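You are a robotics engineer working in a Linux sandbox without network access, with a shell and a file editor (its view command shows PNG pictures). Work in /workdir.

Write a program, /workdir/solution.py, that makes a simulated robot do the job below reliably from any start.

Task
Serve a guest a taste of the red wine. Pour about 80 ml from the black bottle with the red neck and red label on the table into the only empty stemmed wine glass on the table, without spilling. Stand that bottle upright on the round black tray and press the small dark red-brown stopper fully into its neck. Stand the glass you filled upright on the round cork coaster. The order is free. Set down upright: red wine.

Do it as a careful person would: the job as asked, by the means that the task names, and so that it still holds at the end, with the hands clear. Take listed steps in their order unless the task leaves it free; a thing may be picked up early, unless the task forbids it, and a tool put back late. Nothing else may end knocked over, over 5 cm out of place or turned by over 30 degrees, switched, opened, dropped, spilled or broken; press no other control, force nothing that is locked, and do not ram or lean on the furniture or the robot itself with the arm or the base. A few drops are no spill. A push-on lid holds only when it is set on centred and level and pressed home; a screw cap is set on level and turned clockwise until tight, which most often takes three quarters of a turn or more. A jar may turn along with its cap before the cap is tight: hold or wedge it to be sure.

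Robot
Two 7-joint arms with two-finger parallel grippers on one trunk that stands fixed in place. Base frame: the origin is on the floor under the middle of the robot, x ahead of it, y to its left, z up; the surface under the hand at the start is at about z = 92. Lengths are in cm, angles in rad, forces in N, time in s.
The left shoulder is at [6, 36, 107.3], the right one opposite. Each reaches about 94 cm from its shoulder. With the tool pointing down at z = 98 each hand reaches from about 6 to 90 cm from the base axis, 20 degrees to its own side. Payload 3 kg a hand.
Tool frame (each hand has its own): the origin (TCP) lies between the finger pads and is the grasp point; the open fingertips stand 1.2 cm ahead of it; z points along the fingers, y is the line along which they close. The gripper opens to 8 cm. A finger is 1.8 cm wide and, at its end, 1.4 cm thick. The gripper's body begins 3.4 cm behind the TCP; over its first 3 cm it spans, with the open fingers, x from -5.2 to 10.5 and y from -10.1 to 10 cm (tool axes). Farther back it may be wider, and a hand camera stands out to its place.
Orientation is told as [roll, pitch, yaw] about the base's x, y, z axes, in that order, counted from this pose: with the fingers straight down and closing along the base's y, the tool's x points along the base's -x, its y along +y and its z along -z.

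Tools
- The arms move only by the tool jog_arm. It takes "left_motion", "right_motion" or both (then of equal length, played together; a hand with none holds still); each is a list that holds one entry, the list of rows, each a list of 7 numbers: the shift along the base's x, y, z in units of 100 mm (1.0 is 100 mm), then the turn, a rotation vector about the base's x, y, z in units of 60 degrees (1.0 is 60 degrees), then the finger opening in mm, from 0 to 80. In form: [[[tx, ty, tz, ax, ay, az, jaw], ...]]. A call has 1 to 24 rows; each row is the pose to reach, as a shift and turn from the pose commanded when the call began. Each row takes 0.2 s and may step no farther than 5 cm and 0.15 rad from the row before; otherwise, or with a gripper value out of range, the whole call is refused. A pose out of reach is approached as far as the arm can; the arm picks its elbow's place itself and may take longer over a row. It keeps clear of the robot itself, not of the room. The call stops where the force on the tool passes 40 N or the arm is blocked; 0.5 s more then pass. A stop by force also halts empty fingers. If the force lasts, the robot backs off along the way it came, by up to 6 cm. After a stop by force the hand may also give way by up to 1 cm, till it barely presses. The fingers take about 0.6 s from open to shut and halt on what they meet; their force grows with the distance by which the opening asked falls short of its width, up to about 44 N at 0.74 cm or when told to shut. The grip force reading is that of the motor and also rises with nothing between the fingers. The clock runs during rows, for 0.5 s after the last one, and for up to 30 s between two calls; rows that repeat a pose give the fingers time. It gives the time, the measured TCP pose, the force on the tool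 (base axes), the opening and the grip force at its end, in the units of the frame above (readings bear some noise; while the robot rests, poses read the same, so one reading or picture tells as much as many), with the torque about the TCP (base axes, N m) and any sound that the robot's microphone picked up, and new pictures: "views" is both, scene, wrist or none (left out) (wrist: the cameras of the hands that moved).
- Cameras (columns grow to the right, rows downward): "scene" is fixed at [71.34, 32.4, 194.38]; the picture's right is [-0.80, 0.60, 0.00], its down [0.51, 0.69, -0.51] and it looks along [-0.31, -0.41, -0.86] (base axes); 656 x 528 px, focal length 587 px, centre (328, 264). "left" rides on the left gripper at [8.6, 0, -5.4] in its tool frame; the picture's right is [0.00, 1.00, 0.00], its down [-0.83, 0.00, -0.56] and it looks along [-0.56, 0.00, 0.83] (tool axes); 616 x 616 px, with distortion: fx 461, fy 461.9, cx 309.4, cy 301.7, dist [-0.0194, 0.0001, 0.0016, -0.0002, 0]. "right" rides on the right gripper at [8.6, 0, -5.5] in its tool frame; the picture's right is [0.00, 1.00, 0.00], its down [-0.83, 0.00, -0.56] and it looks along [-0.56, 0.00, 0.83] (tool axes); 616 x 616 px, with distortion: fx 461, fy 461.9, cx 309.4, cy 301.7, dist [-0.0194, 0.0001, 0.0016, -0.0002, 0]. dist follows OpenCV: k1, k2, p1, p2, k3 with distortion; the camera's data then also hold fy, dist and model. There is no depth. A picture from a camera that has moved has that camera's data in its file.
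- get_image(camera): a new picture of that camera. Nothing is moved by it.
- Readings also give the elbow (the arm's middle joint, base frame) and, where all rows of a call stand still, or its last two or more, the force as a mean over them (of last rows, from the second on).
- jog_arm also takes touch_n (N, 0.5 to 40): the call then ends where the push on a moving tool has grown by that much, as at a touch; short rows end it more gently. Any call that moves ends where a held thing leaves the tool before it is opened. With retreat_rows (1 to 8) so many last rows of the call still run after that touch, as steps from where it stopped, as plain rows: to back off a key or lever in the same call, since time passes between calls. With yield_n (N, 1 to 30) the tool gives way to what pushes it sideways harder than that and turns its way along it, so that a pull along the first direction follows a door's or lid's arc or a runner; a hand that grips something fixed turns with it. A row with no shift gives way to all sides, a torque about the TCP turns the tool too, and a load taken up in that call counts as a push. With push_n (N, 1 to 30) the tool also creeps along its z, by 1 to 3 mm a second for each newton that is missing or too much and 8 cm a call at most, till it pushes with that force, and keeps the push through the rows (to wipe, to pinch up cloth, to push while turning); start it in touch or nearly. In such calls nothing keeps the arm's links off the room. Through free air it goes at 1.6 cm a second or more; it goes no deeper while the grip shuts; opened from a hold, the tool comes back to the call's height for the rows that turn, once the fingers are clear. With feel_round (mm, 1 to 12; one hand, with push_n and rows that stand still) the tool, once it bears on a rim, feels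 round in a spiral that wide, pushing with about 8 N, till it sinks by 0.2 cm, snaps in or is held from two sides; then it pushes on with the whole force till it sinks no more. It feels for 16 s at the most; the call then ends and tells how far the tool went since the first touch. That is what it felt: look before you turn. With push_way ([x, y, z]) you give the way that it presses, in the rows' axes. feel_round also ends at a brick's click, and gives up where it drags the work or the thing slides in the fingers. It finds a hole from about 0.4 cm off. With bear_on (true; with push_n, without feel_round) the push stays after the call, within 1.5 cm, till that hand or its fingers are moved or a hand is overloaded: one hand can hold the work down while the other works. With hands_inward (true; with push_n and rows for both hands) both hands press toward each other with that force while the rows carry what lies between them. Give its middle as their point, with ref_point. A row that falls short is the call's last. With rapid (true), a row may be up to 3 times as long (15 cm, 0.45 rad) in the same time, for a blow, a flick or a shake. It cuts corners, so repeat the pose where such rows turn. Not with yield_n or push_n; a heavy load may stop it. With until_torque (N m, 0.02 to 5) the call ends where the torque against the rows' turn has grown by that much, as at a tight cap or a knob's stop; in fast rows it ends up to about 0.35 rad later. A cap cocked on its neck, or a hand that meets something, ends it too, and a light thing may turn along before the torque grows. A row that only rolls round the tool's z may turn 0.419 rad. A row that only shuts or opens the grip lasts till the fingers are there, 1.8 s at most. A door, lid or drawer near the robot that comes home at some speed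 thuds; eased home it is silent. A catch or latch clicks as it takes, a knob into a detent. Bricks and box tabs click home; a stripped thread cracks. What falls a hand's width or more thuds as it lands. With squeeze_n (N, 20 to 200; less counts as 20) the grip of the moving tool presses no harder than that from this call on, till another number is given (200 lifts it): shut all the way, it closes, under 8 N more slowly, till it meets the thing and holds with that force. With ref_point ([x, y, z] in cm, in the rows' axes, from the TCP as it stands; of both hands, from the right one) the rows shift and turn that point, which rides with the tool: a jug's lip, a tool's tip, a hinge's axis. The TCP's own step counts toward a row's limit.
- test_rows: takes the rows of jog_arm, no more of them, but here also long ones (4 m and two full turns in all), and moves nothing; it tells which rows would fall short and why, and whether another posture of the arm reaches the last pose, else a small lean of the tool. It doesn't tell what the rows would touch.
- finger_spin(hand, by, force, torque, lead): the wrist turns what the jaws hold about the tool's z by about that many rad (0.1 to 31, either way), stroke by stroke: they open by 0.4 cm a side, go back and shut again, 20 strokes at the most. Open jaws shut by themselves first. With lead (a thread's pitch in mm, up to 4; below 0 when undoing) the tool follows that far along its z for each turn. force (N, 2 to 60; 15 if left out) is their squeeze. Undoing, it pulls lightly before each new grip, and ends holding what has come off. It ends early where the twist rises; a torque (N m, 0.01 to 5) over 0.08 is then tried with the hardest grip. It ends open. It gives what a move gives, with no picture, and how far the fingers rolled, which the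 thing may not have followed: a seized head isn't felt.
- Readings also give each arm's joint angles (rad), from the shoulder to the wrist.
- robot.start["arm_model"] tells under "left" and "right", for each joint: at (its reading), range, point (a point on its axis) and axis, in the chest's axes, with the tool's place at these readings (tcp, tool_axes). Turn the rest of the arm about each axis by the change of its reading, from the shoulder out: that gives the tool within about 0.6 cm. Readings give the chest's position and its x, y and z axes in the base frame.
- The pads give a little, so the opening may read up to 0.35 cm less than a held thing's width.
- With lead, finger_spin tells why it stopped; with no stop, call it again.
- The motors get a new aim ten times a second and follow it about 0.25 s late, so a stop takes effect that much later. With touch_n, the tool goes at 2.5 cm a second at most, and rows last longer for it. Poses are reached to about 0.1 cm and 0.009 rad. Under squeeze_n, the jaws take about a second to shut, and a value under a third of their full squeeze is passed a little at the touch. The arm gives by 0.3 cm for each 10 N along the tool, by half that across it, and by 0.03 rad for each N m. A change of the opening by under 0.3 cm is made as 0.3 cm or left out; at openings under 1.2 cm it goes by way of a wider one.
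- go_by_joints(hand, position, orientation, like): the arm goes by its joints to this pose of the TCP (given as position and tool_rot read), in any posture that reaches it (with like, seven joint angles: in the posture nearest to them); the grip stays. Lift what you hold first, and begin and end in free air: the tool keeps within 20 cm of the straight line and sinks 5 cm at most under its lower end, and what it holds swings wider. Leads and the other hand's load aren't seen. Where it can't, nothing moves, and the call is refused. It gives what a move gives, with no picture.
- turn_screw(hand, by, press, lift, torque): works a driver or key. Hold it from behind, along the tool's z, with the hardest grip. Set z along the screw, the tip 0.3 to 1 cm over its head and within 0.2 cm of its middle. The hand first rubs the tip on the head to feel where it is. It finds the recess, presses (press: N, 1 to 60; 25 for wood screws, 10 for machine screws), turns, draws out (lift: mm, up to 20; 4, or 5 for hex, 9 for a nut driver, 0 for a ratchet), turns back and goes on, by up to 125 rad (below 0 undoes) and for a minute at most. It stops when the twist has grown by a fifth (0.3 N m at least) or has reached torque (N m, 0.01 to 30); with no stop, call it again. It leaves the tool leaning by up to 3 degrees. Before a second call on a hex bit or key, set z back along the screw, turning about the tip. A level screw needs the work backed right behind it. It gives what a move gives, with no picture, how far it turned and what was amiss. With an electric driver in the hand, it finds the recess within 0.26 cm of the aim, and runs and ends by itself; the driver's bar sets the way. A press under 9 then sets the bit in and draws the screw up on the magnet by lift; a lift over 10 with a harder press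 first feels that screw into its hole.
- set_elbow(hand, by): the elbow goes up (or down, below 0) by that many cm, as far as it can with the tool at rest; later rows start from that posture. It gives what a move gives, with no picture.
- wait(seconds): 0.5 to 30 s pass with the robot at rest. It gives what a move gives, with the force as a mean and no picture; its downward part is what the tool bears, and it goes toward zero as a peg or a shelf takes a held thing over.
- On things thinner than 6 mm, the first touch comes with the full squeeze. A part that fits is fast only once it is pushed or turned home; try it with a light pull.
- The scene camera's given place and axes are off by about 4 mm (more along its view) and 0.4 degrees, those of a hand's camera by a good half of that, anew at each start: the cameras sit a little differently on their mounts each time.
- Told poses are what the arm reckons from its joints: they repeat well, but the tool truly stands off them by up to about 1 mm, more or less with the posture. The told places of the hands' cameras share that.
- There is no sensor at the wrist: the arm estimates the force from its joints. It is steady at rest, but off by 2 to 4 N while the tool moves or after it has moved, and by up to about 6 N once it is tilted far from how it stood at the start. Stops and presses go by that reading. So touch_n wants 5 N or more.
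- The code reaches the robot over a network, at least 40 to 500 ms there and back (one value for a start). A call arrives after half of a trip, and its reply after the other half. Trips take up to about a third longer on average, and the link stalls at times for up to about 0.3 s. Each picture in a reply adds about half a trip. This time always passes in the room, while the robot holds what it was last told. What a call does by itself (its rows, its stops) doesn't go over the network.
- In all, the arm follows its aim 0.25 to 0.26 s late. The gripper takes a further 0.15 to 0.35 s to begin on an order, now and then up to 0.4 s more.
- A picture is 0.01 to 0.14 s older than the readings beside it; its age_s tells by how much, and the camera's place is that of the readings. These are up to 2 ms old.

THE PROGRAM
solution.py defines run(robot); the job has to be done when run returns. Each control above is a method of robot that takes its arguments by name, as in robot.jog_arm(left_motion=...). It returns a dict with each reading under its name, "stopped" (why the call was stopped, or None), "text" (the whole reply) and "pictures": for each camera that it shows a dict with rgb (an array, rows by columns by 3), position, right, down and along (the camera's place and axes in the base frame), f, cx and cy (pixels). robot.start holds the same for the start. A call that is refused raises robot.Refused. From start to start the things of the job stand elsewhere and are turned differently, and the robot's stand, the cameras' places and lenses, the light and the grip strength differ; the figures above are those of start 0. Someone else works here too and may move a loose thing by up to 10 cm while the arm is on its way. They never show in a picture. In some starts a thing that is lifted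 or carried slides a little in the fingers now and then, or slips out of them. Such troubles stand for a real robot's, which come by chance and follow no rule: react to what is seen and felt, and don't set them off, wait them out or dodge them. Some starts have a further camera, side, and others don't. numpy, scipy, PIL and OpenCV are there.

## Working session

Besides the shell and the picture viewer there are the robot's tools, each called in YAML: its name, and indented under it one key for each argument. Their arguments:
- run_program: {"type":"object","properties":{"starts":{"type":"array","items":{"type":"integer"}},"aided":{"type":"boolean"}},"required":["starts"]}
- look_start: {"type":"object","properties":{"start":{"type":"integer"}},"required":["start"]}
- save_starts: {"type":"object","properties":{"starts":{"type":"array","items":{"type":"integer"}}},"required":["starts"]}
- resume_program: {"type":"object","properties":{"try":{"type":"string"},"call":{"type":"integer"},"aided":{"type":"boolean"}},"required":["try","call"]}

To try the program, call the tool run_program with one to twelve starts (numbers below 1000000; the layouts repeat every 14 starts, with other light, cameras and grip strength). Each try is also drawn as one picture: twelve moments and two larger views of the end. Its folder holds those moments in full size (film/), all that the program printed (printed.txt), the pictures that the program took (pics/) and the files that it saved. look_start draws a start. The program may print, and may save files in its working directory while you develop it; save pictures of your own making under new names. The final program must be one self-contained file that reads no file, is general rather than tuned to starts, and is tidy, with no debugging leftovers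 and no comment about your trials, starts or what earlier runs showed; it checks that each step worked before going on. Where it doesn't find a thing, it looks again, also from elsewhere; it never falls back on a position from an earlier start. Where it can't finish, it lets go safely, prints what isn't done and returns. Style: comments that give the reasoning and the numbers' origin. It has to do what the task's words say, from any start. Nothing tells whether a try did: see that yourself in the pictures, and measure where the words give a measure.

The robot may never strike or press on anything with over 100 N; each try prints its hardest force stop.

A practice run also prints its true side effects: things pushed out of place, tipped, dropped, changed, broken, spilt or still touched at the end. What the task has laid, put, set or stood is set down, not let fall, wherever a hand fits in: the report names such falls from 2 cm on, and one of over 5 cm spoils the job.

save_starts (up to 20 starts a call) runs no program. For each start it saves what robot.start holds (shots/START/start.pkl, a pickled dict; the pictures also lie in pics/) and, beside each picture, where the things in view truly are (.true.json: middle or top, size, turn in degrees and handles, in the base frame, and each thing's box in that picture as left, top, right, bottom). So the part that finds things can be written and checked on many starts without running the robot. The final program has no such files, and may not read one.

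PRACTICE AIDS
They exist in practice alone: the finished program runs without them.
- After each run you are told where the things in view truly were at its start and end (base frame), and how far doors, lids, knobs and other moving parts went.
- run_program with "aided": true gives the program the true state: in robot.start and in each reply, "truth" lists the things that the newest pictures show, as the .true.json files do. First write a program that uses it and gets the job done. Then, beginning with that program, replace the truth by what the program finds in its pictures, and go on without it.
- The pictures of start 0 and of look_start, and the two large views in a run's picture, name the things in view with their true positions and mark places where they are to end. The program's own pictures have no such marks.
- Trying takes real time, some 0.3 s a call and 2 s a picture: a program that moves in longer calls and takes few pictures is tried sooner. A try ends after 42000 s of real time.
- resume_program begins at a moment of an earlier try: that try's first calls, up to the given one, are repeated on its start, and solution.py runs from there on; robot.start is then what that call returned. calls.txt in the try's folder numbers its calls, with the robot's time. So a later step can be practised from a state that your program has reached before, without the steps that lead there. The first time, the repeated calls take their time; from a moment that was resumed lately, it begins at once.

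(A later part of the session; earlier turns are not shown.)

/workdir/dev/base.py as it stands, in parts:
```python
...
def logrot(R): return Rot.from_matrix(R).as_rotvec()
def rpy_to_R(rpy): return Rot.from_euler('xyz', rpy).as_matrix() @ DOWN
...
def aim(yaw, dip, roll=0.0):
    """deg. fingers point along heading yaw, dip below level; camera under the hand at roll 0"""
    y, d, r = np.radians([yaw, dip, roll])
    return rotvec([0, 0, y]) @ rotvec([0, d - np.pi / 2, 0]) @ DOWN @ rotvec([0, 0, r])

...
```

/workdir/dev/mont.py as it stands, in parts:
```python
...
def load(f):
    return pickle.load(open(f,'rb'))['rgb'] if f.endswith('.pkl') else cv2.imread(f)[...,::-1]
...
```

View /workdir/dev/o.png

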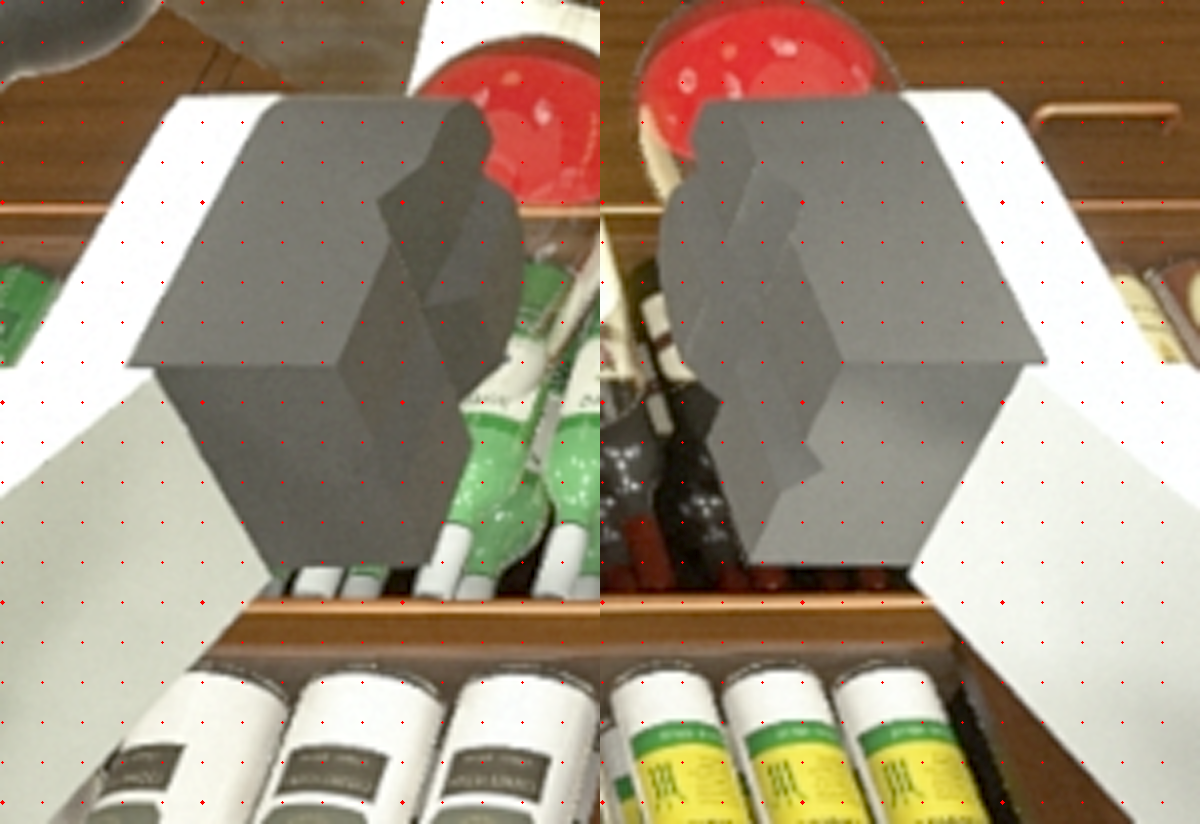

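```bash
cd /workdir/dev; cat > t4.py <<'E'
from base import *
from scipy.optimize import least_squares
def sample(im,uv):
    uv=uv.astype(np.float32); sh=uv.shape[:-1]; uv=uv.reshape(-1,sh[-1],2)
    return cv2.remap(im,uv[...,0],uv[...,1],cv2.INTER_LINEAR,borderMode=cv2.BORDER_REPLICATE).reshape(sh)
def vertex(rgb,side):
    lum=cv2.GaussianBlur(np.log(rgb.astype(np.float32).mean(2)+10),(0,0),0.8)
    t=np.linspace(0.12,0.9,20)[:,None]
    A=np.array([29.5,-56]); B=np.array([28.5,49])
    nA=np.array([-56,-29.5]); nA/=np.hypot(*nA); nB=np.array([-49,28.5]); nB/=np.hypot(*nB)
    m=np.array([side,1.])
    P=np.vstack([t*A,t*B])*m; N=np.vstack([np.tile(nA,(20,1)),np.tile(nB,(20,1))])*m
    c=np.array([309.4-side*275,497.])
    for span,step in ((30,1),(1.5,0.1)):
        g=np.arange(-span,span+1e-6,step); C=c+np.stack(np.meshgrid(g,g),-1).reshape(-1,2)
        d=sample(lum,C[:,None]+P+1.2*N)-sample(lum,C[:,None]+P-1.2*N)
        a,b=np.sqrt(np.maximum(d[:,:20].mean(1),0)),np.sqrt(np.maximum(d[:,20:].mean(1),0))
        k=np.argmax(a*b); c=C[k]
    return c,a[k]**2,b[k]**2
V=[]
for i in range(14):
    s=pickle.load(open(f'../shots/{i}/start.pkl','rb'))
    for h in ('left','right'):
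        q=s['pictures'][h]; l,r=vertex(q['rgb'],1),vertex(q['rgb'],-1)
        V.append([*l[0],*r[0]]); print(i,h,np.round(V[-1],1),np.round([*l[1:],*r[1:]],2))
V=np.array(V); print(V.mean(0),V.std(0),'left',V[::2].mean(0),'right',V[1::2].mean(0))
print('mid u sd',((V[:,0]+V[:,2])/2).std(),'sep',(V[:,2]-V[:,0]).mean(),(V[:,2]-V[:,0]).std(),'roll deg',np.degrees((V[:,3]-V[:,1])/550).std())
E
python3 t4.py
```

```text
0 left [ 35.5 481.3 564.5 482.3] [0.57 0.76 0.77 0.67]
0 right [ 26.2 515.5 605.9 515.4] [0.75 0.79 0.71 0.62]
1 left [ 65.9 474.5 565.9 474.3] [0.3  0.25 0.45 0.51]
1 right [ 40.6 478.5 567.4 478.3] [0.56 0.72 0.71 0.63]
2 left [ 35.7 496.5 576.  497.4] [0.44 0.63 0.63 0.7 ]
2 right [ 48.  488.6 555.6 488.7] [0.75 0.7  0.69 0.67]
3 left [ 40.9 499.7 574.4 498.3] [0.47 0.67 0.7  0.75]
3 right [ 55.  495.3 580.8 494.6] [0.4  0.54 0.64 0.74]
4 left [ 56.9 495.5 573.7 496.7] [0.48 0.65 0.72 0.67]
4 right [ 54.6 483.5 568.5 481.5] [0.5  0.65 0.77 0.75]
5 left [ 38.3 512.3 586.3 510.7] [0.53 0.72 0.72 0.72]
5 right [ 25.  496.9 573.1 494.5] [0.5  0.66 0.65 0.75]
6 left [ 33.8 495.7 575.5 495.4] [0.73 0.84 0.65 0.65]
6 right [ 35.1 485.8 572.4 484.4] [0.51 0.64 0.63 0.63]
7 left [ 36.  491.6 566.  492.5] [0.42 0.59 0.62 0.6 ]
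7 right [ 46.5 513.4 584.8 511.8] [0.48 0.67 0.59 0.71]
8 left [ 39.5 507.7 563.2 509.4] [0.61 0.77 0.7  0.72]
8 right [ 32.  491.  562.6 490.7] [0.56 0.75 0.77 0.76]
9 left [ 35.5 486.7 578.9 488.6] [0.54 0.8  0.42 0.64]
9 right [ 47.2 504.5 598.3 504.1] [0.59 0.65 0.56 0.7 ]
10 left [ 38.2 506.3 587.  507.3] [0.69 0.85 0.52 0.74]
10 right [ 58.9 476.7 566.  477. ] [0.62 0.6  0.49 0.5 ]
11 left [ 39.3 507.2 565.2 507.6] [0.52 0.63 0.65 0.62]
11 right [ 65.3 482.8 572.4 481.3] [0.51 0.6  0.79 0.76]
12 left [ 46.2 478.5 565.7 513.5] [0.71 0.78 0.19 0.04]
12 right [ 52.7 487.5 573.4 487.4] [0.78 0.77 0.57 0.7 ]
13 left [ 55.  486.5 574.7 488.5] [0.58 0.65 0.77 0.75]
13 right [ 54.4 479.3 585.6 478.4] [0.47 0.63 0.67 0.77]
[ 44.22142857 492.83214286 574.42142857 493.95      ] [10.86936577 11.72424392 10.93374061 12.00078866] left [ 42.62142857 494.28571429 572.64285714 497.32142857] right [ 45.82142857 491.37857143 576.2        490.57857143]
mid u sd 7.046014939709687 sep 530.2 16.637135742497446 roll deg 0.6900648511730987
```

```bash
cd /workdir/dev && cat > ex5.py <<'E'
def run(robot):
    import time
    t0 = time.time()
    last = robot.start
    cur = {h: np.array([*last[h + '_position'], 0, 90, 0.]) for h in ('left', 'right')}
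    views = []
    def keep(r):
        for h in ('left', 'right'):
            if h in r['pictures']:
                d = dict(r['pictures'][h]); d['cam'] = h; d['truth'] = r.get('truth'); d['tool'] = (np.array(r[h + '_position']), rpy_to_R(r[h + '_tool_rot'])); d['width'] = r[h + '_grip_width']
                views.append(d)
    keep(last)
    def go(views_='wrist', turn=8.0, **tg):
        nonlocal last
        tg = {h: np.array(v, float) for h, v in tg.items()}
        n = int(max(max(np.ceil(np.linalg.norm((v - cur[h])[:3]) / 4.5), np.ceil(np.abs((v - cur[h])[3:]).sum() / turn)) for h, v in tg.items()))
        kw = {}
        for h, v in tg.items():
            p0, R0 = np.array(last[h + '_position']), rpy_to_R(last[h + '_tool_rot'])
            P = [cur[h] + (v - cur[h]) * k / n for k in range(1, n + 1)]
            kw[h + '_motion'] = [[[*map(float, (p[:3] - p0) / 10), *map(float, logrot(aim(*p[3:]) @ R0.T) / np.radians(60)), 80] for p in P]]
            cur[h] = v
        last = robot.jog_arm(views=views_, **kw); keep(last)
        for h, v in tg.items(): print(h, last['clock'], v, np.round(np.array(last[h + '_position']) - v[:3], 1), np.round(last[h + '_joint angles'], 2), last['stopped'])
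    go(left=[32, 22, 141, 0, 90, 0], right=[32, -22, 141, 0, 90, 0])
    go('none', left=[38, 24, 141, 0, 90, 90], right=[38, -24, 141, 0, 90, -90])
    go(left=[46, 24, 141, 0, 60, 180], right=[46, -22, 141, 0, 60, -180])
    go(left=[70, 24, 138, 0, 56, 180], right=[70, -26, 138, 0, 56, -180])
    go(left=[66, -2, 138, -25, 56, 180], right=[36, -40, 140, -15, 70, -180])
    print(robot.test_rows(left_motion=[[[0, 0, -1, 0, 0, 0, 80], [4, 0, -1, 0, 0, 0, 80]]]))
    print('real', time.time() - t0)
    pickle.dump(views, open('views.pkl', 'wb'))
E
cat base.py ex5.py > ../solution.py
```

```text
(no output)
```

run_program:
  starts: [14,15,16,17]
  aided: true

```text
start 14: the program ran to its end; ended at 18 s after 6 calls; force stops 0; side effects: none; picture: runs/006_start14/film.png
truly, at the start (base frame, cm): red wine bottle middle [71.6, -8.0, 108.6], turned -160.0 degrees; white wine glass middle [73.3, 3.6, 102.6], turned -91.0 degrees; round tray middle [50.3, 2.2, 93.2], turned -88.0 degrees; coaster middle [27.5, -27.7, 92.3], turned 16.0 degrees
truly, at the end (base frame, cm): red wine bottle middle [71.6, -8.0, 108.6], turned -160.0 degrees; white wine glass middle [73.3, 3.6, 102.6], turned -91.0 degrees; round tray middle [50.3, 2.2, 93.2], turned -88.0 degrees; coaster middle [27.5, -27.7, 92.3], turned 16.0 degrees; red wine glass middle [86.0, -9.2, 102.8], turned -90.0 degrees
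left 2.1 [ 32.  22. 141.   0.  90.   0.] [ 0.1 -0.   0. ] [ 0.37 -0.59  0.06  1.73  0.04  2.    0.44] None
right 2.1 [ 32. -22. 141.   0.  90.   0.] [0.1 0.  0. ] [ 0.38 -0.59  0.06  1.73  0.04  2.    0.44] None
left 6.4 [ 38.  24. 141.   0.  90.  90.] [-0.1 -0.   0. ] [ 0.77 -0.49 -0.24  1.64 -0.12  1.98 -1.06] None
right 6.4 [ 38. -24. 141.   0.  90. -90.] [-0.1 -0.   0. ] [ 0.74 -0.49 -0.23  1.64 -0.11  1.98 -1.08] None
left 10.2 [ 46.  24. 141.   0.  60. 180.] [-0.   0.1  0. ] [ 1.09 -0.7  -0.39  1.92 -0.59  1.46 -2.47] None
right 10.2 [  46.  -22.  141.    0.   60. -180.] [-0.1 -0.1 -0. ] [ 1.1  -0.66 -0.37  1.9  -0.58  1.46 -2.44] None
left 13.3 [ 70.  24. 138.   0.  56. 180.] [-0.1  0.  -0. ] [ 1.21  0.03 -1.02  1.46 -0.09  1.08 -2.92] None
right 13.3 [  70.  -26.  138.    0.   56. -180.] [0.  0.  0.1] [ 1.17  0.02 -1.    1.48 -0.09  1.08 -2.96] None
left 17.0 [ 66.  -2. 138. -25.  56. 180.] [0.2 0.2 0. ] [ 1.19  0.33 -0.82  1.15  0.23  1.16 -3.12] None
right 17.0 [  36.  -40.  140.  -15.   70. -180.] [ 0.2  0.1 -0. ] [ 0.85 -0.95 -0.34  1.98 -0.56  1.8  -2.47] None
{'stopped': None, 'text': 'left hand would fall short: row 2 (row 2: the arm is stretched; short by 26.4 cm and 0.0 rad; no clear posture reaches the last pose from here)', 'left hand would fall short': 'row 2 (row 2: the arm is stretched; short by 26.4 cm and 0.0 rad; no clear posture reaches the last pose from here)', 'truth': [{'name': 'red wine bottle', 'centre': [71.6, -8.0, 108.6], 'size': [7.6, 7.6, 33.3], 'yaw': -160.0, 'tilt': 0, 'foot_top_z': [92.0, 125.3]}, {'name': 'white wine glass', 'centre': [73.3, 3.6, 102.6], 'size': [8.6, 8.4, 21.2], 'yaw': -91.0, 'tilt': 0, 'foot_top_z': [92.0, 113.2]}, {'name': 'round tray', 'centre': [50.3, 2.2, 93.2], 'size': [29.0, 29.0, 2.4], 'yaw': -88.0, 'tilt':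 0, 'foot_top_z': [92.0, 94.4]}, {'name': 'coaster', 'centre': [27.5, -27.7, 92.3], 'size': [10.0, 10.0, 0.6], 'yaw': 16.0, 'tilt': 0, 'foot_top_z': [92.0, 92.6]}, {'name': 'red wine glass', 'centre': [86.0, -9.2, 102.8], 'size': [9.7, 9.5, 21.6], 'yaw': -90.0, 'tilt': 0, 'foot_top_z': [92.0, 113.6]}], 'pictures': {}}
real 22.475953340530396

start 15: the program ran to its end; ended at 17 s after 6 calls; force stops 0; side effects: none; picture: runs/006_start15/film.png
truly, at the start (base frame, cm): red wine bottle middle [69.3, -14.4, 108.6], turned 117.0 degrees; white wine glass middle [75.7, 21.6, 102.6], turned 25.0 degrees; round tray middle [53.2, 8.0, 93.2], turned -90.0 degrees; coaster middle [32.8, -33.7, 92.3], turned 66.0 degrees
truly, at the end (base frame, cm): red wine bottle middle [69.3, -14.4, 108.6], turned 117.0 degrees; white wine glass middle [75.7, 21.6, 102.6], turned 25.0 degrees; round tray middle [53.2, 8.0, 93.2], turned -90.0 degrees; coaster middle [32.8, -33.7, 92.3], turned 66.0 degrees; red wine glass middle [86.0, -9.2, 102.8], turned -90.0 degrees
left 2.0 [ 32.  22. 141.   0.  90.   0.] [-0. -0. -0.] [ 0.52 -0.59 -0.01  1.73 -0.01  2.    0.51] None
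right 2.0 [ 32. -22. 141.   0.  90.   0.] [ 0.1 -0.  -0. ] [ 0.15 -0.61  0.17  1.73  0.11  2.01  0.34] None
left 5.4 [ 38.  24. 141.   0.  90.  90.] [ 0. -0.  0.] [ 0.92 -0.51 -0.32  1.63 -0.17  1.99 -1.01] None
right 5.4 [ 38. -24. 141.   0.  90. -90.] [ 0.  -0.   0.1] [ 0.53 -0.47 -0.11  1.64 -0.05  1.97 -1.15] None
left 10.0 [ 46.  24. 141.   0.  60. 180.] [-0.   0.1  0. ] [ 1.26 -0.74 -0.46  1.9  -0.69  1.53 -2.4 ] None
right 10.0 [  46.  -22.  141.    0.   60. -180.] [ 0.  0. -0.] [ 0.84 -0.62 -0.24  1.92 -0.44  1.38 -2.55] None
left 13.2 [ 70.  24. 138.   0.  56. 180.] [-0.   0.1 -0.1] [ 1.56  0.09 -1.41  1.47 -0.01  1.07 -2.97] None
right 13.2 [  70.  -26.  138.    0.   56. -180.] [-0.1  0.1 -0. ] [ 0.83  0.01 -0.65  1.48 -0.1   1.08 -2.95] None
left 16.6 [ 66.  -2. 138. -25.  56. 180.] [ 0.  -0.1 -0. ] [ 1.34  0.4  -1.06  1.14  0.38  1.19 -3.18] None
right 16.6 [  36.  -40.  140.  -15.   70. -180.] [ 0.1 -0.   0. ] [ 0.64 -0.91 -0.28  2.   -0.45  1.73 -2.59] None
{'stopped': None, 'text': 'left hand would fall short: row 2 (row 2: the arm is stretched; short by 26.6 cm and 0.0 rad; no clear posture reaches the last pose from here)', 'left hand would fall short': 'row 2 (row 2: the arm is stretched; short by 26.6 cm and 0.0 rad; no clear posture reaches the last pose from here)', 'truth': [{'name': 'red wine bottle', 'centre': [69.3, -14.4, 108.6], 'size': [7.6, 7.6, 33.3], 'yaw': 117.0, 'tilt': 0, 'foot_top_z': [92.0, 125.3]}, {'name': 'white wine glass', 'centre': [75.7, 21.6, 102.6], 'size': [8.6, 8.4, 21.2], 'yaw': 25.0, 'tilt': 0, 'foot_top_z': [92.0, 113.2]}, {'name': 'round tray', 'centre': [53.2, 8.0, 93.2], 'size': [29.0, 29.0, 2.4], 'yaw': -90.0, 'tilt': 0, 'foot_top_z': [92.0, 94.4]}, {'name': 'coaster', 'centre': [32.8, -33.7, 92.3], 'size': [10.0, 10.0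, 0.6], 'yaw': 66.0, 'tilt': 0, 'foot_top_z': [92.0, 92.6]}, {'name': 'red wine glass', 'centre': [86.0, -9.2, 102.8], 'size': [9.7, 9.5, 21.6], 'yaw': -90.0, 'tilt': 0, 'foot_top_z': [92.0, 113.6]}], 'pictures': {}}
real 23.400113582611084

start 16: the program ran to its end; ended at 17 s after 6 calls; force stops 0; side effects: none; picture: runs/006_start16/film.png
truly, at the start (base frame, cm): red wine bottle middle [72.9, -25.3, 108.6], turned 119.0 degrees; white wine glass middle [75.1, 23.5, 102.6], turned -114.0 degrees; round tray middle [53.3, 13.0, 93.2], turned -90.0 degrees; coaster middle [31.5, -9.4, 92.3], turned 16.0 degrees; dark chocolate middle [52.1, -19.9, 93.3], turned 109.0 degrees; dark chocolate middle [50.9, -22.9, 93.3], turned -157.0 degrees; dark chocolate middle [55.1, -21.1, 93.3], turned 23.0 degrees; dark chocolate middle [53.9, -24.1, 93.3], turned -66.0 degrees; small dish middle [53.0, -22.0, 93.0], turned -90.0 degrees
truly, at the end (base frame, cm): red wine bottle middle [72.9, -25.3, 108.6], turned 119.0 degrees; white wine glass middle [75.1, 23.5, 102.6], turned -114.0 degrees; round tray middle [53.3, 13.0, 93.2], turned -90.0 degrees; coaster middle [31.5, -9.4, 92.3], turned 16.0 degrees; red wine glass middle [86.0, -4.2, 102.8], turned -90.0 degrees
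left 2.2 [ 32.  22. 141.   0.  90.   0.] [ 0. -0. -0.] [ 0.27 -0.6   0.12  1.73  0.07  2.    0.39] None
right 2.2 [ 32. -22. 141.   0.  90.   0.] [-0. -0. -0.] [ 0.21 -0.6   0.15  1.73  0.09  2.01  0.37] None
left 6.4 [ 38.  24. 141.   0.  90.  90.] [-0.   0.1  0. ] [ 0.63 -0.48 -0.16  1.64 -0.08  1.97 -1.11] None
right 6.4 [ 38. -24. 141.   0.  90. -90.] [0.  0.1 0. ] [ 0.58 -0.47 -0.13  1.64 -0.06  1.97 -1.13] None
left 10.2 [ 46.  24. 141.   0.  60. 180.] [-0.  0. -0.] [ 0.97 -0.66 -0.33  1.92 -0.52  1.43 -2.52] None
right 10.2 [  46.  -22.  141.    0.   60. -180.] [-0. -0. -0.] [ 0.92 -0.62 -0.28  1.91 -0.48  1.4  -2.52] None
left 13.2 [ 70.  24. 138.   0.  56. 180.] [-0.1 -0.   0.1] [ 1.02  0.03 -0.82  1.46 -0.1   1.09 -2.92] None
right 13.2 [  70.  -26.  138.    0.   56. -180.] [-0.   0.1  0.1] [ 0.9   0.01 -0.72  1.48 -0.1   1.08 -2.94] None
left 16.9 [ 66.  -2. 138. -25.  56. 180.] [ 0.2 -0.   0. ] [ 1.08  0.3  -0.65  1.16  0.15  1.15 -3.09] None
right 16.9 [  36.  -40.  140.  -15.   70. -180.] [ 0.2 -0.  -0.1] [ 0.7  -0.92 -0.3   2.   -0.48  1.74 -2.55] None
{'stopped': None, 'text': 'left hand would fall short: row 2 (row 2: the arm is stretched; short by 26.4 cm and 0.0 rad; no clear posture reaches the last pose from here)', 'left hand would fall short': 'row 2 (row 2: the arm is stretched; short by 26.4 cm and 0.0 rad; no clear posture reaches the last pose from here)', 'truth': [{'name': 'red wine bottle', 'centre': [72.9, -25.3, 108.6], 'size': [7.6, 7.6, 33.3], 'yaw': 119.0, 'tilt': 0, 'foot_top_z': [92.0, 125.3]}, {'name': 'white wine glass', 'centre': [75.1, 23.5, 102.6], 'size': [8.6, 8.4, 21.2], 'yaw': -114.0, 'tilt': 0, 'foot_top_z': [92.0, 113.2]}, {'name': 'round tray', 'centre': [53.3, 13.0, 93.2], 'size': [29.0, 29.0, 2.4], 'yaw': -90.0, 'tilt':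 0, 'foot_top_z': [92.0, 94.4]}, {'name': 'coaster', 'centre': [31.5, -9.4, 92.3], 'size': [10.0, 10.0, 0.6], 'yaw': 16.0, 'tilt': 0, 'foot_top_z': [92.0, 92.6]}, {'name': 'red wine glass', 'centre': [86.0, -4.2, 102.8], 'size': [9.7, 9.5, 21.6], 'yaw': -90.0, 'tilt': 0, 'foot_top_z': [92.0, 113.6]}], 'pictures': {}}
real 21.739927291870117

start 17: the program ran to its end; ended at 14 s after 6 calls; force stops 0; side effects: none; picture: runs/006_start17/film.png
truly, at the start (base frame, cm): red wine bottle middle [79.3, -27.3, 108.6], turned 174.0 degrees; white wine glass middle [75.5, 8.1, 102.6], turned -151.0 degrees; round tray middle [53.2, 13.0, 93.2], turned -90.0 degrees; coaster middle [32.0, -29.7, 92.3], turned -23.0 degrees; red wine stopper middle [32.0, 17.0, 93.7], turned -90.0 degrees
truly, at the end (base frame, cm): red wine bottle middle [79.3, -27.3, 108.6], turned 174.0 degrees; white wine glass middle [75.5, 8.1, 102.6], turned -151.0 degrees; round tray middle [53.2, 13.0, 93.2], turned -90.0 degrees; coaster middle [32.0, -29.7, 92.3], turned -23.0 degrees; red wine glass middle [86.0, -4.2, 102.8], turned -90.0 degrees
left 1.4 [ 32.  22. 141.   0.  90.   0.] [-0.  0. -0.] [ 0.26 -0.6   0.12  1.73  0.08  2.    0.39] None
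right 1.4 [ 32. -22. 141.   0.  90.   0.] [ 0.1  0.  -0.1] [ 0.18 -0.6   0.16  1.73  0.1   2.01  0.35] None
left 4.5 [ 38.  24. 141.   0.  90.  90.] [ 0.  -0.1  0.1] [ 0.63 -0.47 -0.16  1.64 -0.08  1.97 -1.12] None
right 4.5 [ 38. -24. 141.   0.  90. -90.] [-0.1 -0.   0.1] [ 0.56 -0.47 -0.12  1.64 -0.06  1.97 -1.15] None
left 8.0 [ 46.  24. 141.   0.  60. 180.] [ 0.  0. -0.] [ 0.96 -0.66 -0.33  1.92 -0.51  1.42 -2.52] None
right 8.0 [  46.  -22.  141.    0.   60. -180.] [-0. -0. -0.] [ 0.89 -0.62 -0.27  1.92 -0.47  1.4  -2.52] None
left 10.7 [ 70.  24. 138.   0.  56. 180.] [-0.1  0.1  0. ] [ 0.98  0.02 -0.78  1.47 -0.11  1.07 -2.92] None
right 10.7 [  70.  -26.  138.    0.   56. -180.] [-0.   0.1  0.1] [ 0.86  0.01 -0.69  1.47 -0.1   1.08 -2.94] None
left 13.9 [ 66.  -2. 138. -25.  56. 180.] [0.1 0.  0. ] [ 1.07  0.3  -0.64  1.15  0.15  1.16 -3.09] None
right 13.9 [  36.  -40.  140.  -15.   70. -180.] [ 0.2  0.  -0.1] [ 0.66 -0.91 -0.29  2.   -0.46  1.73 -2.58] None
{'stopped': None, 'text': 'left hand would fall short: row 2 (row 2: the arm is stretched; short by 26.5 cm and 0.0 rad; no clear posture reaches the last pose from here)', 'left hand would fall short': 'row 2 (row 2: the arm is stretched; short by 26.5 cm and 0.0 rad; no clear posture reaches the last pose from here)', 'truth': [{'name': 'red wine bottle', 'centre': [79.3, -27.3, 108.6], 'size': [7.6, 7.6, 33.3], 'yaw': 174.0, 'tilt': 0, 'foot_top_z': [92.0, 125.3]}, {'name': 'white wine glass', 'centre': [75.5, 8.1, 102.6], 'size': [8.6, 8.4, 21.2], 'yaw': -151.0, 'tilt': 0, 'foot_top_z': [92.0, 113.2]}, {'name': 'round tray', 'centre': [53.2, 13.0, 93.2], 'size': [29.0, 29.0, 2.4], 'yaw': -90.0, 'tilt': 0, 'foot_top_z': [92.0, 94.4]}, {'name': 'coaster', 'centre': [32.0, -29.7, 92.3], 'size': [10.0, 10.0,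 0.6], 'yaw': -23.0, 'tilt': 0, 'foot_top_z': [92.0, 92.6]}, {'name': 'red wine glass', 'centre': [86.0, -4.2, 102.8], 'size': [9.7, 9.5, 21.6], 'yaw': -90.0, 'tilt': 0, 'foot_top_z': [92.0, 113.6]}], 'pictures': {}}
real 18.501548290252686
```

```bash
cd /workdir/dev; for R in $(ls -d ../runs/*|tail -4); do echo $R; stat -c '%y %n' $R/solution.py $R/printed.txt; done; cut -c1-600 $R/printed.txt
```

```text
../runs/006_start14
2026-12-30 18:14:49.035125748 +0000 ../runs/006_start14/solution.py
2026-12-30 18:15:12.093564010 +0000 ../runs/006_start14/printed.txt
../runs/006_start15
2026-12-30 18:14:47.639008169 +0000 ../runs/006_start15/solution.py
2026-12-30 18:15:11.824757598 +0000 ../runs/006_start15/printed.txt
../runs/006_start16
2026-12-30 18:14:48.601458608 +0000 ../runs/006_start16/solution.py
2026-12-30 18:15:12.054529433 +0000 ../runs/006_start16/printed.txt
../runs/006_start17
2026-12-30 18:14:49.908716543 +0000 ../runs/006_start17/solution.py
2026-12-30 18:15:09.018891781 +0000 ../runs/006_start17/printed.txt
left 1.4 [ 32.  22. 141.   0.  90.   0.] [-0.  0. -0.] [ 0.26 -0.6   0.12  1.73  0.08  2.    0.39] None
right 1.4 [ 32. -22. 141.   0.  90.   0.] [ 0.1  0.  -0.1] [ 0.18 -0.6   0.16  1.73  0.1   2.01  0.35] None
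left 4.5 [ 38.  24. 141.   0.  90.  90.] [ 0.  -0.1  0.1] [ 0.63 -0.47 -0.16  1.64 -0.08  1.97 -1.12] None
right 4.5 [ 38. -24. 141.   0.  90. -90.] [-0.1 -0.   0.1] [ 0.56 -0.47 -0.12  1.64 -0.06  1.97 -1.15] None
left 8.0 [ 46.  24. 141.   0.  60. 180.] [ 0.  0. -0.] [ 0.96 -0.66 -0.33  1.92 -0.51  1.42 -2.52] None
right 8.0 [  46.  -22.  141.    0.   60. -180.] [-0. -0. -0.] [ 0.89 -0.62 -0.27  1.92 -0.47  1.4  -2.52] None
left 10.7 [ 70.  24. 138.   0.  56. 180.] [-0.1  0.1  0. ] [ 0.98  0.02 -0.78  1.47 -0.11  1.07 -2.92] None
right 10.7 [  70.  -26.  138.    0.   56. -180.] [-0.   0.1  0.1] [ 0.86  0.01 -0.69  1.47 -0.1   1.08 -2.94] None
left 13.9 [ 66.  -2. 138. -25.  56. 180.] [0.1 0.  0. ] [ 1.07  0.3  -0.64  1.15  0.15  1.16 -3.09] None
right 13.9 [  36.  -40.  140.  -15.   70. -180.] [ 0.2  0.  -0.1] [ 0.66 -0.91 -0.29  2.   -0.46  1.73 -2.58] None
{'stopped': None, 'text': 'left hand would fall short: row 2 (row 2: the arm is stretched; short by 26.5 cm and 0.0 rad; no clear posture reaches the last pose from here)', 'left hand would fall short': 'row 2 (row 2: the arm is stretched; short by 26.5 cm and 0.0 rad; no clear posture reaches the last pose from here)', 'truth': [{'name': 'red wine bottle', 'centre': [79.3, -27.3, 108.6], 'size': [7.6, 7.6, 33.3], 'yaw': 174.0, 'tilt': 0, 'foot_top_z': [92.0, 125.3]}, {'name': 'white wine glass', 'centre': [75.5, 8.1, 102.6], 'size': [8.6, 8.4, 21.2], 'yaw': -151.0, 'tilt': 0, 'foot_top_z': [9
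real 18.501548290252686
```

```bash
cd /workdir; ls; ls dev runs; cat dev/base.py; cat dev/ex5.py
```

```text
dev
m0.png
m1.png
m2.png
pics
runs
s0.png
shots
solution.py
start0
w0.png
w1.png
w2.png
w3.png
dev:
base.py
ex1.py
ex2.py
ex3.py
ex4.py
ex5.py
mont.py
o.png
o1.png
prof.py
t1.py
t2.py
t3.py
t4.py

runs:
002_start6
003_start6
004_start6
005_start6
006_start14
006_start15
006_start16
006_start17
import numpy as np, cv2, pickle, json
from scipy.spatial.transform import Rotation as Rot

DOWN = np.diag([-1.0, 1.0, -1.0])
def rotvec(v): return Rot.from_rotvec(np.asarray(v, float)).as_matrix()
def logrot(R): return Rot.from_matrix(R).as_rotvec()
def rpy_to_R(rpy): return Rot.from_euler('xyz', rpy).as_matrix() @ DOWN
def R_to_rpy(R):
    import warnings
    with warnings.catch_warnings():
        warnings.simplefilter('ignore')
        return Rot.from_matrix(R @ DOWN).as_euler('xyz')
def aim(yaw, dip, roll=0.0):
    """deg. fingers point along heading yaw, dip below level; camera under the hand at roll 0"""
    y, d, r = np.radians([yaw, dip, roll])
    return rotvec([0, 0, y]) @ rotvec([0, d - np.pi / 2, 0]) @ DOWN @ rotvec([0, 0, r])

class Kin:
    def __init__(s, start, hand):
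        m = start['arm_model'][hand]
        C = np.array(start['chest axes']).T; c = np.array(start['chest position'])
        s.q0 = np.array(m['at']); s.lim = np.array(m['range'])
        s.pt = np.array(m['point']) @ C.T + c
        s.ax = np.array(m['axis']) @ C.T; s.ax /= np.linalg.norm(s.ax, axis=1)[:, None]
        s.tcp = C @ np.array(m['tcp']) + c
        s.R0 = C @ np.array(m['tool_axes']).T
    def fk(s, q):
        R = np.eye(3); t = np.zeros(3); P = []; A = []
        for i in range(7):
            p = R @ s.pt[i] + t; a = R @ s.ax[i]
            P.append(p); A.append(a)
            Q = cv2.Rodrigues(a * (q[i] - s.q0[i]))[0]
            R = Q @ R; t = Q @ (t - p) + p
        return R @ s.tcp + t, R @ s.R0, np.array(P), np.array(A)
    def ik(s, p, R, q, iters=100, qn=None, margin=0.05):
        q = np.array(q, float)
        for k in range(iters):
            pc, Rc, P, A = s.fk(q)
            e = np.r_[(p - pc) / 30, logrot(R @ Rc.T)]
            if np.abs(e).max() < 1e-3 and (qn is None or k > 30): break
            J = np.vstack([np.cross(A, pc - P).T / 30, A.T])
            Ji = J.T @ np.linalg.inv(J @ J.T + 1e-3 * np.eye(6))
            dq = Ji @ e
            if qn is not None and k <= 30: dq += 0.3 * (np.eye(7) - Ji @ J) @ (qn - q)
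            dq *= min(1, 0.3 / (np.abs(dq).max() + 1e-9))
            q = np.clip(q + dq, s.lim[:, 0] + margin, s.lim[:, 1] - margin)
        return q, np.abs(e).max() < 3e-3

class Bot:
    def __init__(s, robot):
        s.r = robot; s.last = robot.start
        s.jaw = {h: 10 * s.last[h + '_grip_width'] for h in ('left', 'right')}
        s.jaw = {h: float(np.clip(v, 0, 80)) for h, v in s.jaw.items()}
        s.n = 0
    def pose(s, h): return np.array(s.last[h + '_position'], float), rpy_to_R(s.last[h + '_tool_rot'])
    def q(s, h): return np.array(s.last[h + '_joint angles'])
    def force(s, h): return np.array(s.last[h + '_wrist_force'])
    def call(s, name, **kw):
        r = getattr(s.r, name)(**kw)
        if 'left_position' in r: s.last = r
        return r
    def path(s, h, poses, jaw=None, **kw):
        if jaw is not None: s.jaw[h] = jaw
        for i in range(0, len(poses), 24):
            p0, R0 = s.pose(h) if i == 0 else poses[i - 1]
            rows = [[*((p - p0) / 10), *(logrot(R @ R0.T) / np.radians(60)), s.jaw[h]] for p, R in poses[i:i + 24]]
            r = s.call('jog_arm', **{h + '_motion': [[[float(v) for v in row] for row in rows]]}, **kw)
            if r['stopped']:
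                print('STOP', h, r['stopped']); return r
        return r
    def move(s, h, p=None, R=None, step=4.0, turn=0.12, jaw=None, **kw):
        p0, R0 = s.pose(h)
        p = p0 if p is None else np.array(p, float); R = R0 if R is None else R
        w = logrot(R @ R0.T)
        n = int(max(1, np.ceil(np.linalg.norm(p - p0) / step), np.ceil(np.linalg.norm(w) / turn)))
        r = s.path(h, [(p0 + (p - p0) * k / n, rotvec(w * k / n) @ R0) for k in range(1, n + 1)], jaw, **kw)
        p1, R1 = s.pose(h)
        print(f"move {h} t={s.last['clock']:.1f} to {np.round(p,1)} err {np.round(p1-p,2)} {np.degrees(np.linalg.norm(logrot(R1@R.T))):.1f}deg q {np.round(s.q(h),2)} F {s.force(h)} w {s.last[h+'_grip_width']}")
        return r
    def grip(s, h, jaw, n=1, **kw):
        s.jaw[h] = jaw
        r = s.call('jog_arm', **{h + '_motion': [[[0, 0, 0, 0, 0, 0, jaw]] * n]}, **kw)
        print(f"grip {h} t={r['clock']:.1f} w {r[h+'_grip_width']} gf {r[h+'_grasp_force']} F {r[h+'_wrist_force']} T {r[h+'_ft_torque']} {r['stopped']}")
        return r
    def look(s, cam, tag=''):
        r = s.call('get_image', camera=cam)
        pic = r['pictures'][cam]
        d = dict(pic); d['cam'] = cam; d['truth'] = r.get('truth')
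        if cam in ('left', 'right'): d['tool'] = s.pose(cam); d['width'] = s.last[cam + '_grip_width']
        pickle.dump(d, open(f'v{s.n:03d}_{cam}_{tag}.pkl', 'wb')); s.n += 1
        return d

CAM_POS = np.array([8.6, 0, -5.45])
def cam_pose(eye, target, roll=0):
    """tool pose that puts the hand camera at eye, looking at target (camera under hand)"""
    d = np.array(target, float) - np.array(eye, float)
    yaw = np.degrees(np.arctan2(d[1], d[0])); dip = np.degrees(np.arctan2(-d[2], np.hypot(d[0], d[1])))
    R = aim(yaw, dip + 34.3) if roll == 0 else aim(yaw, dip - 34.3, 180)
    return np.array(eye) - R @ CAM_POS, R

def project(pic, X):
    X = np.asarray(X, float) - pic['position']
    x, y, z = X @ pic['right'], X @ pic['down'], X @ pic['along']
    x, y = x / z, y / z
    if 'dist' in pic:
        k1, k2, p1, p2, k3 = pic['dist']; r2 = x * x + y * y
        g = 1 + r2 * (k1 + r2 * (k2 + r2 * k3))
        x, y = x * g + 2 * p1 * x * y + p2 * (r2 + 2 * x * x), y * g + p1 * (r2 + 2 * y * y) + 2 * p2 * x * y
    return np.stack([pic['cx'] + pic['f'] * x, pic['cy'] + pic.get('fy', pic['f']) * y], -1)
def rays(pic, uv):
    uv = np.asarray(uv, float)
    K = np.array([[pic['f'], 0, pic['cx']], [0, pic.get('fy', pic['f']), pic['cy']], [0, 0, 1]])
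    n = cv2.undistortPoints(uv.reshape(-1, 1, 2), K, np.array(pic.get('dist', np.zeros(5)), float)).reshape(uv.shape)
    return n[..., :1] * pic['right'] + n[..., 1:] * pic['down'] + pic['along']
def on_plane(pic, uv, z):
    d = rays(pic, uv)
    return pic['position'] + d * ((z - pic['position'][2]) / d[..., 2:])
def run(robot):
    import time
    t0 = time.time()
    last = robot.start
    cur = {h: np.array([*last[h + '_position'], 0, 90, 0.]) for h in ('left', 'right')}
    views = []
    def keep(r):
        for h in ('left', 'right'):
            if h in r['pictures']:
                d = dict(r['pictures'][h]); d['cam'] = h; d['truth'] = r.get('truth'); d['tool'] = (np.array(r[h + '_position']), rpy_to_R(r[h + '_tool_rot'])); d['width'] = r[h + '_grip_width']
                views.append(d)
    keep(last)
    def go(views_='wrist', turn=8.0, **tg):
        nonlocal last
        tg = {h: np.array(v, float) for h, v in tg.items()}
        n = int(max(max(np.ceil(np.linalg.norm((v - cur[h])[:3]) / 4.5), np.ceil(np.abs((v - cur[h])[3:]).sum() / turn)) for h, v in tg.items()))
        kw = {}
        for h, v in tg.items():
            p0, R0 = np.array(last[h + '_position']), rpy_to_R(last[h + '_tool_rot'])
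            P = [cur[h] + (v - cur[h]) * k / n for k in range(1, n + 1)]
            kw[h + '_motion'] = [[[*map(float, (p[:3] - p0) / 10), *map(float, logrot(aim(*p[3:]) @ R0.T) / np.radians(60)), 80] for p in P]]
            cur[h] = v
        last = robot.jog_arm(views=views_, **kw); keep(last)
        for h, v in tg.items(): print(h, last['clock'], v, np.round(np.array(last[h + '_position']) - v[:3], 1), np.round(last[h + '_joint angles'], 2), last['stopped'])
    go(left=[32, 22, 141, 0, 90, 0], right=[32, -22, 141, 0, 90, 0])
    go('none', left=[38, 24, 141, 0, 90, 90], right=[38, -24, 141, 0, 90, -90])
    go(left=[46, 24, 141, 0, 60, 180], right=[46, -22, 141, 0, 60, -180])
    go(left=[70, 24, 138, 0, 56, 180], right=[70, -26, 138, 0, 56, -180])
    go(left=[66, -2, 138, -25, 56, 180], right=[36, -40, 140, -15, 70, -180])
    print(robot.test_rows(left_motion=[[[0, 0, -1, 0, 0, 0, 80], [4, 0, -1, 0, 0, 0, 80]]]))
    print('real', time.time() - t0)
    pickle.dump(views, open('views.pkl', 'wb'))
```

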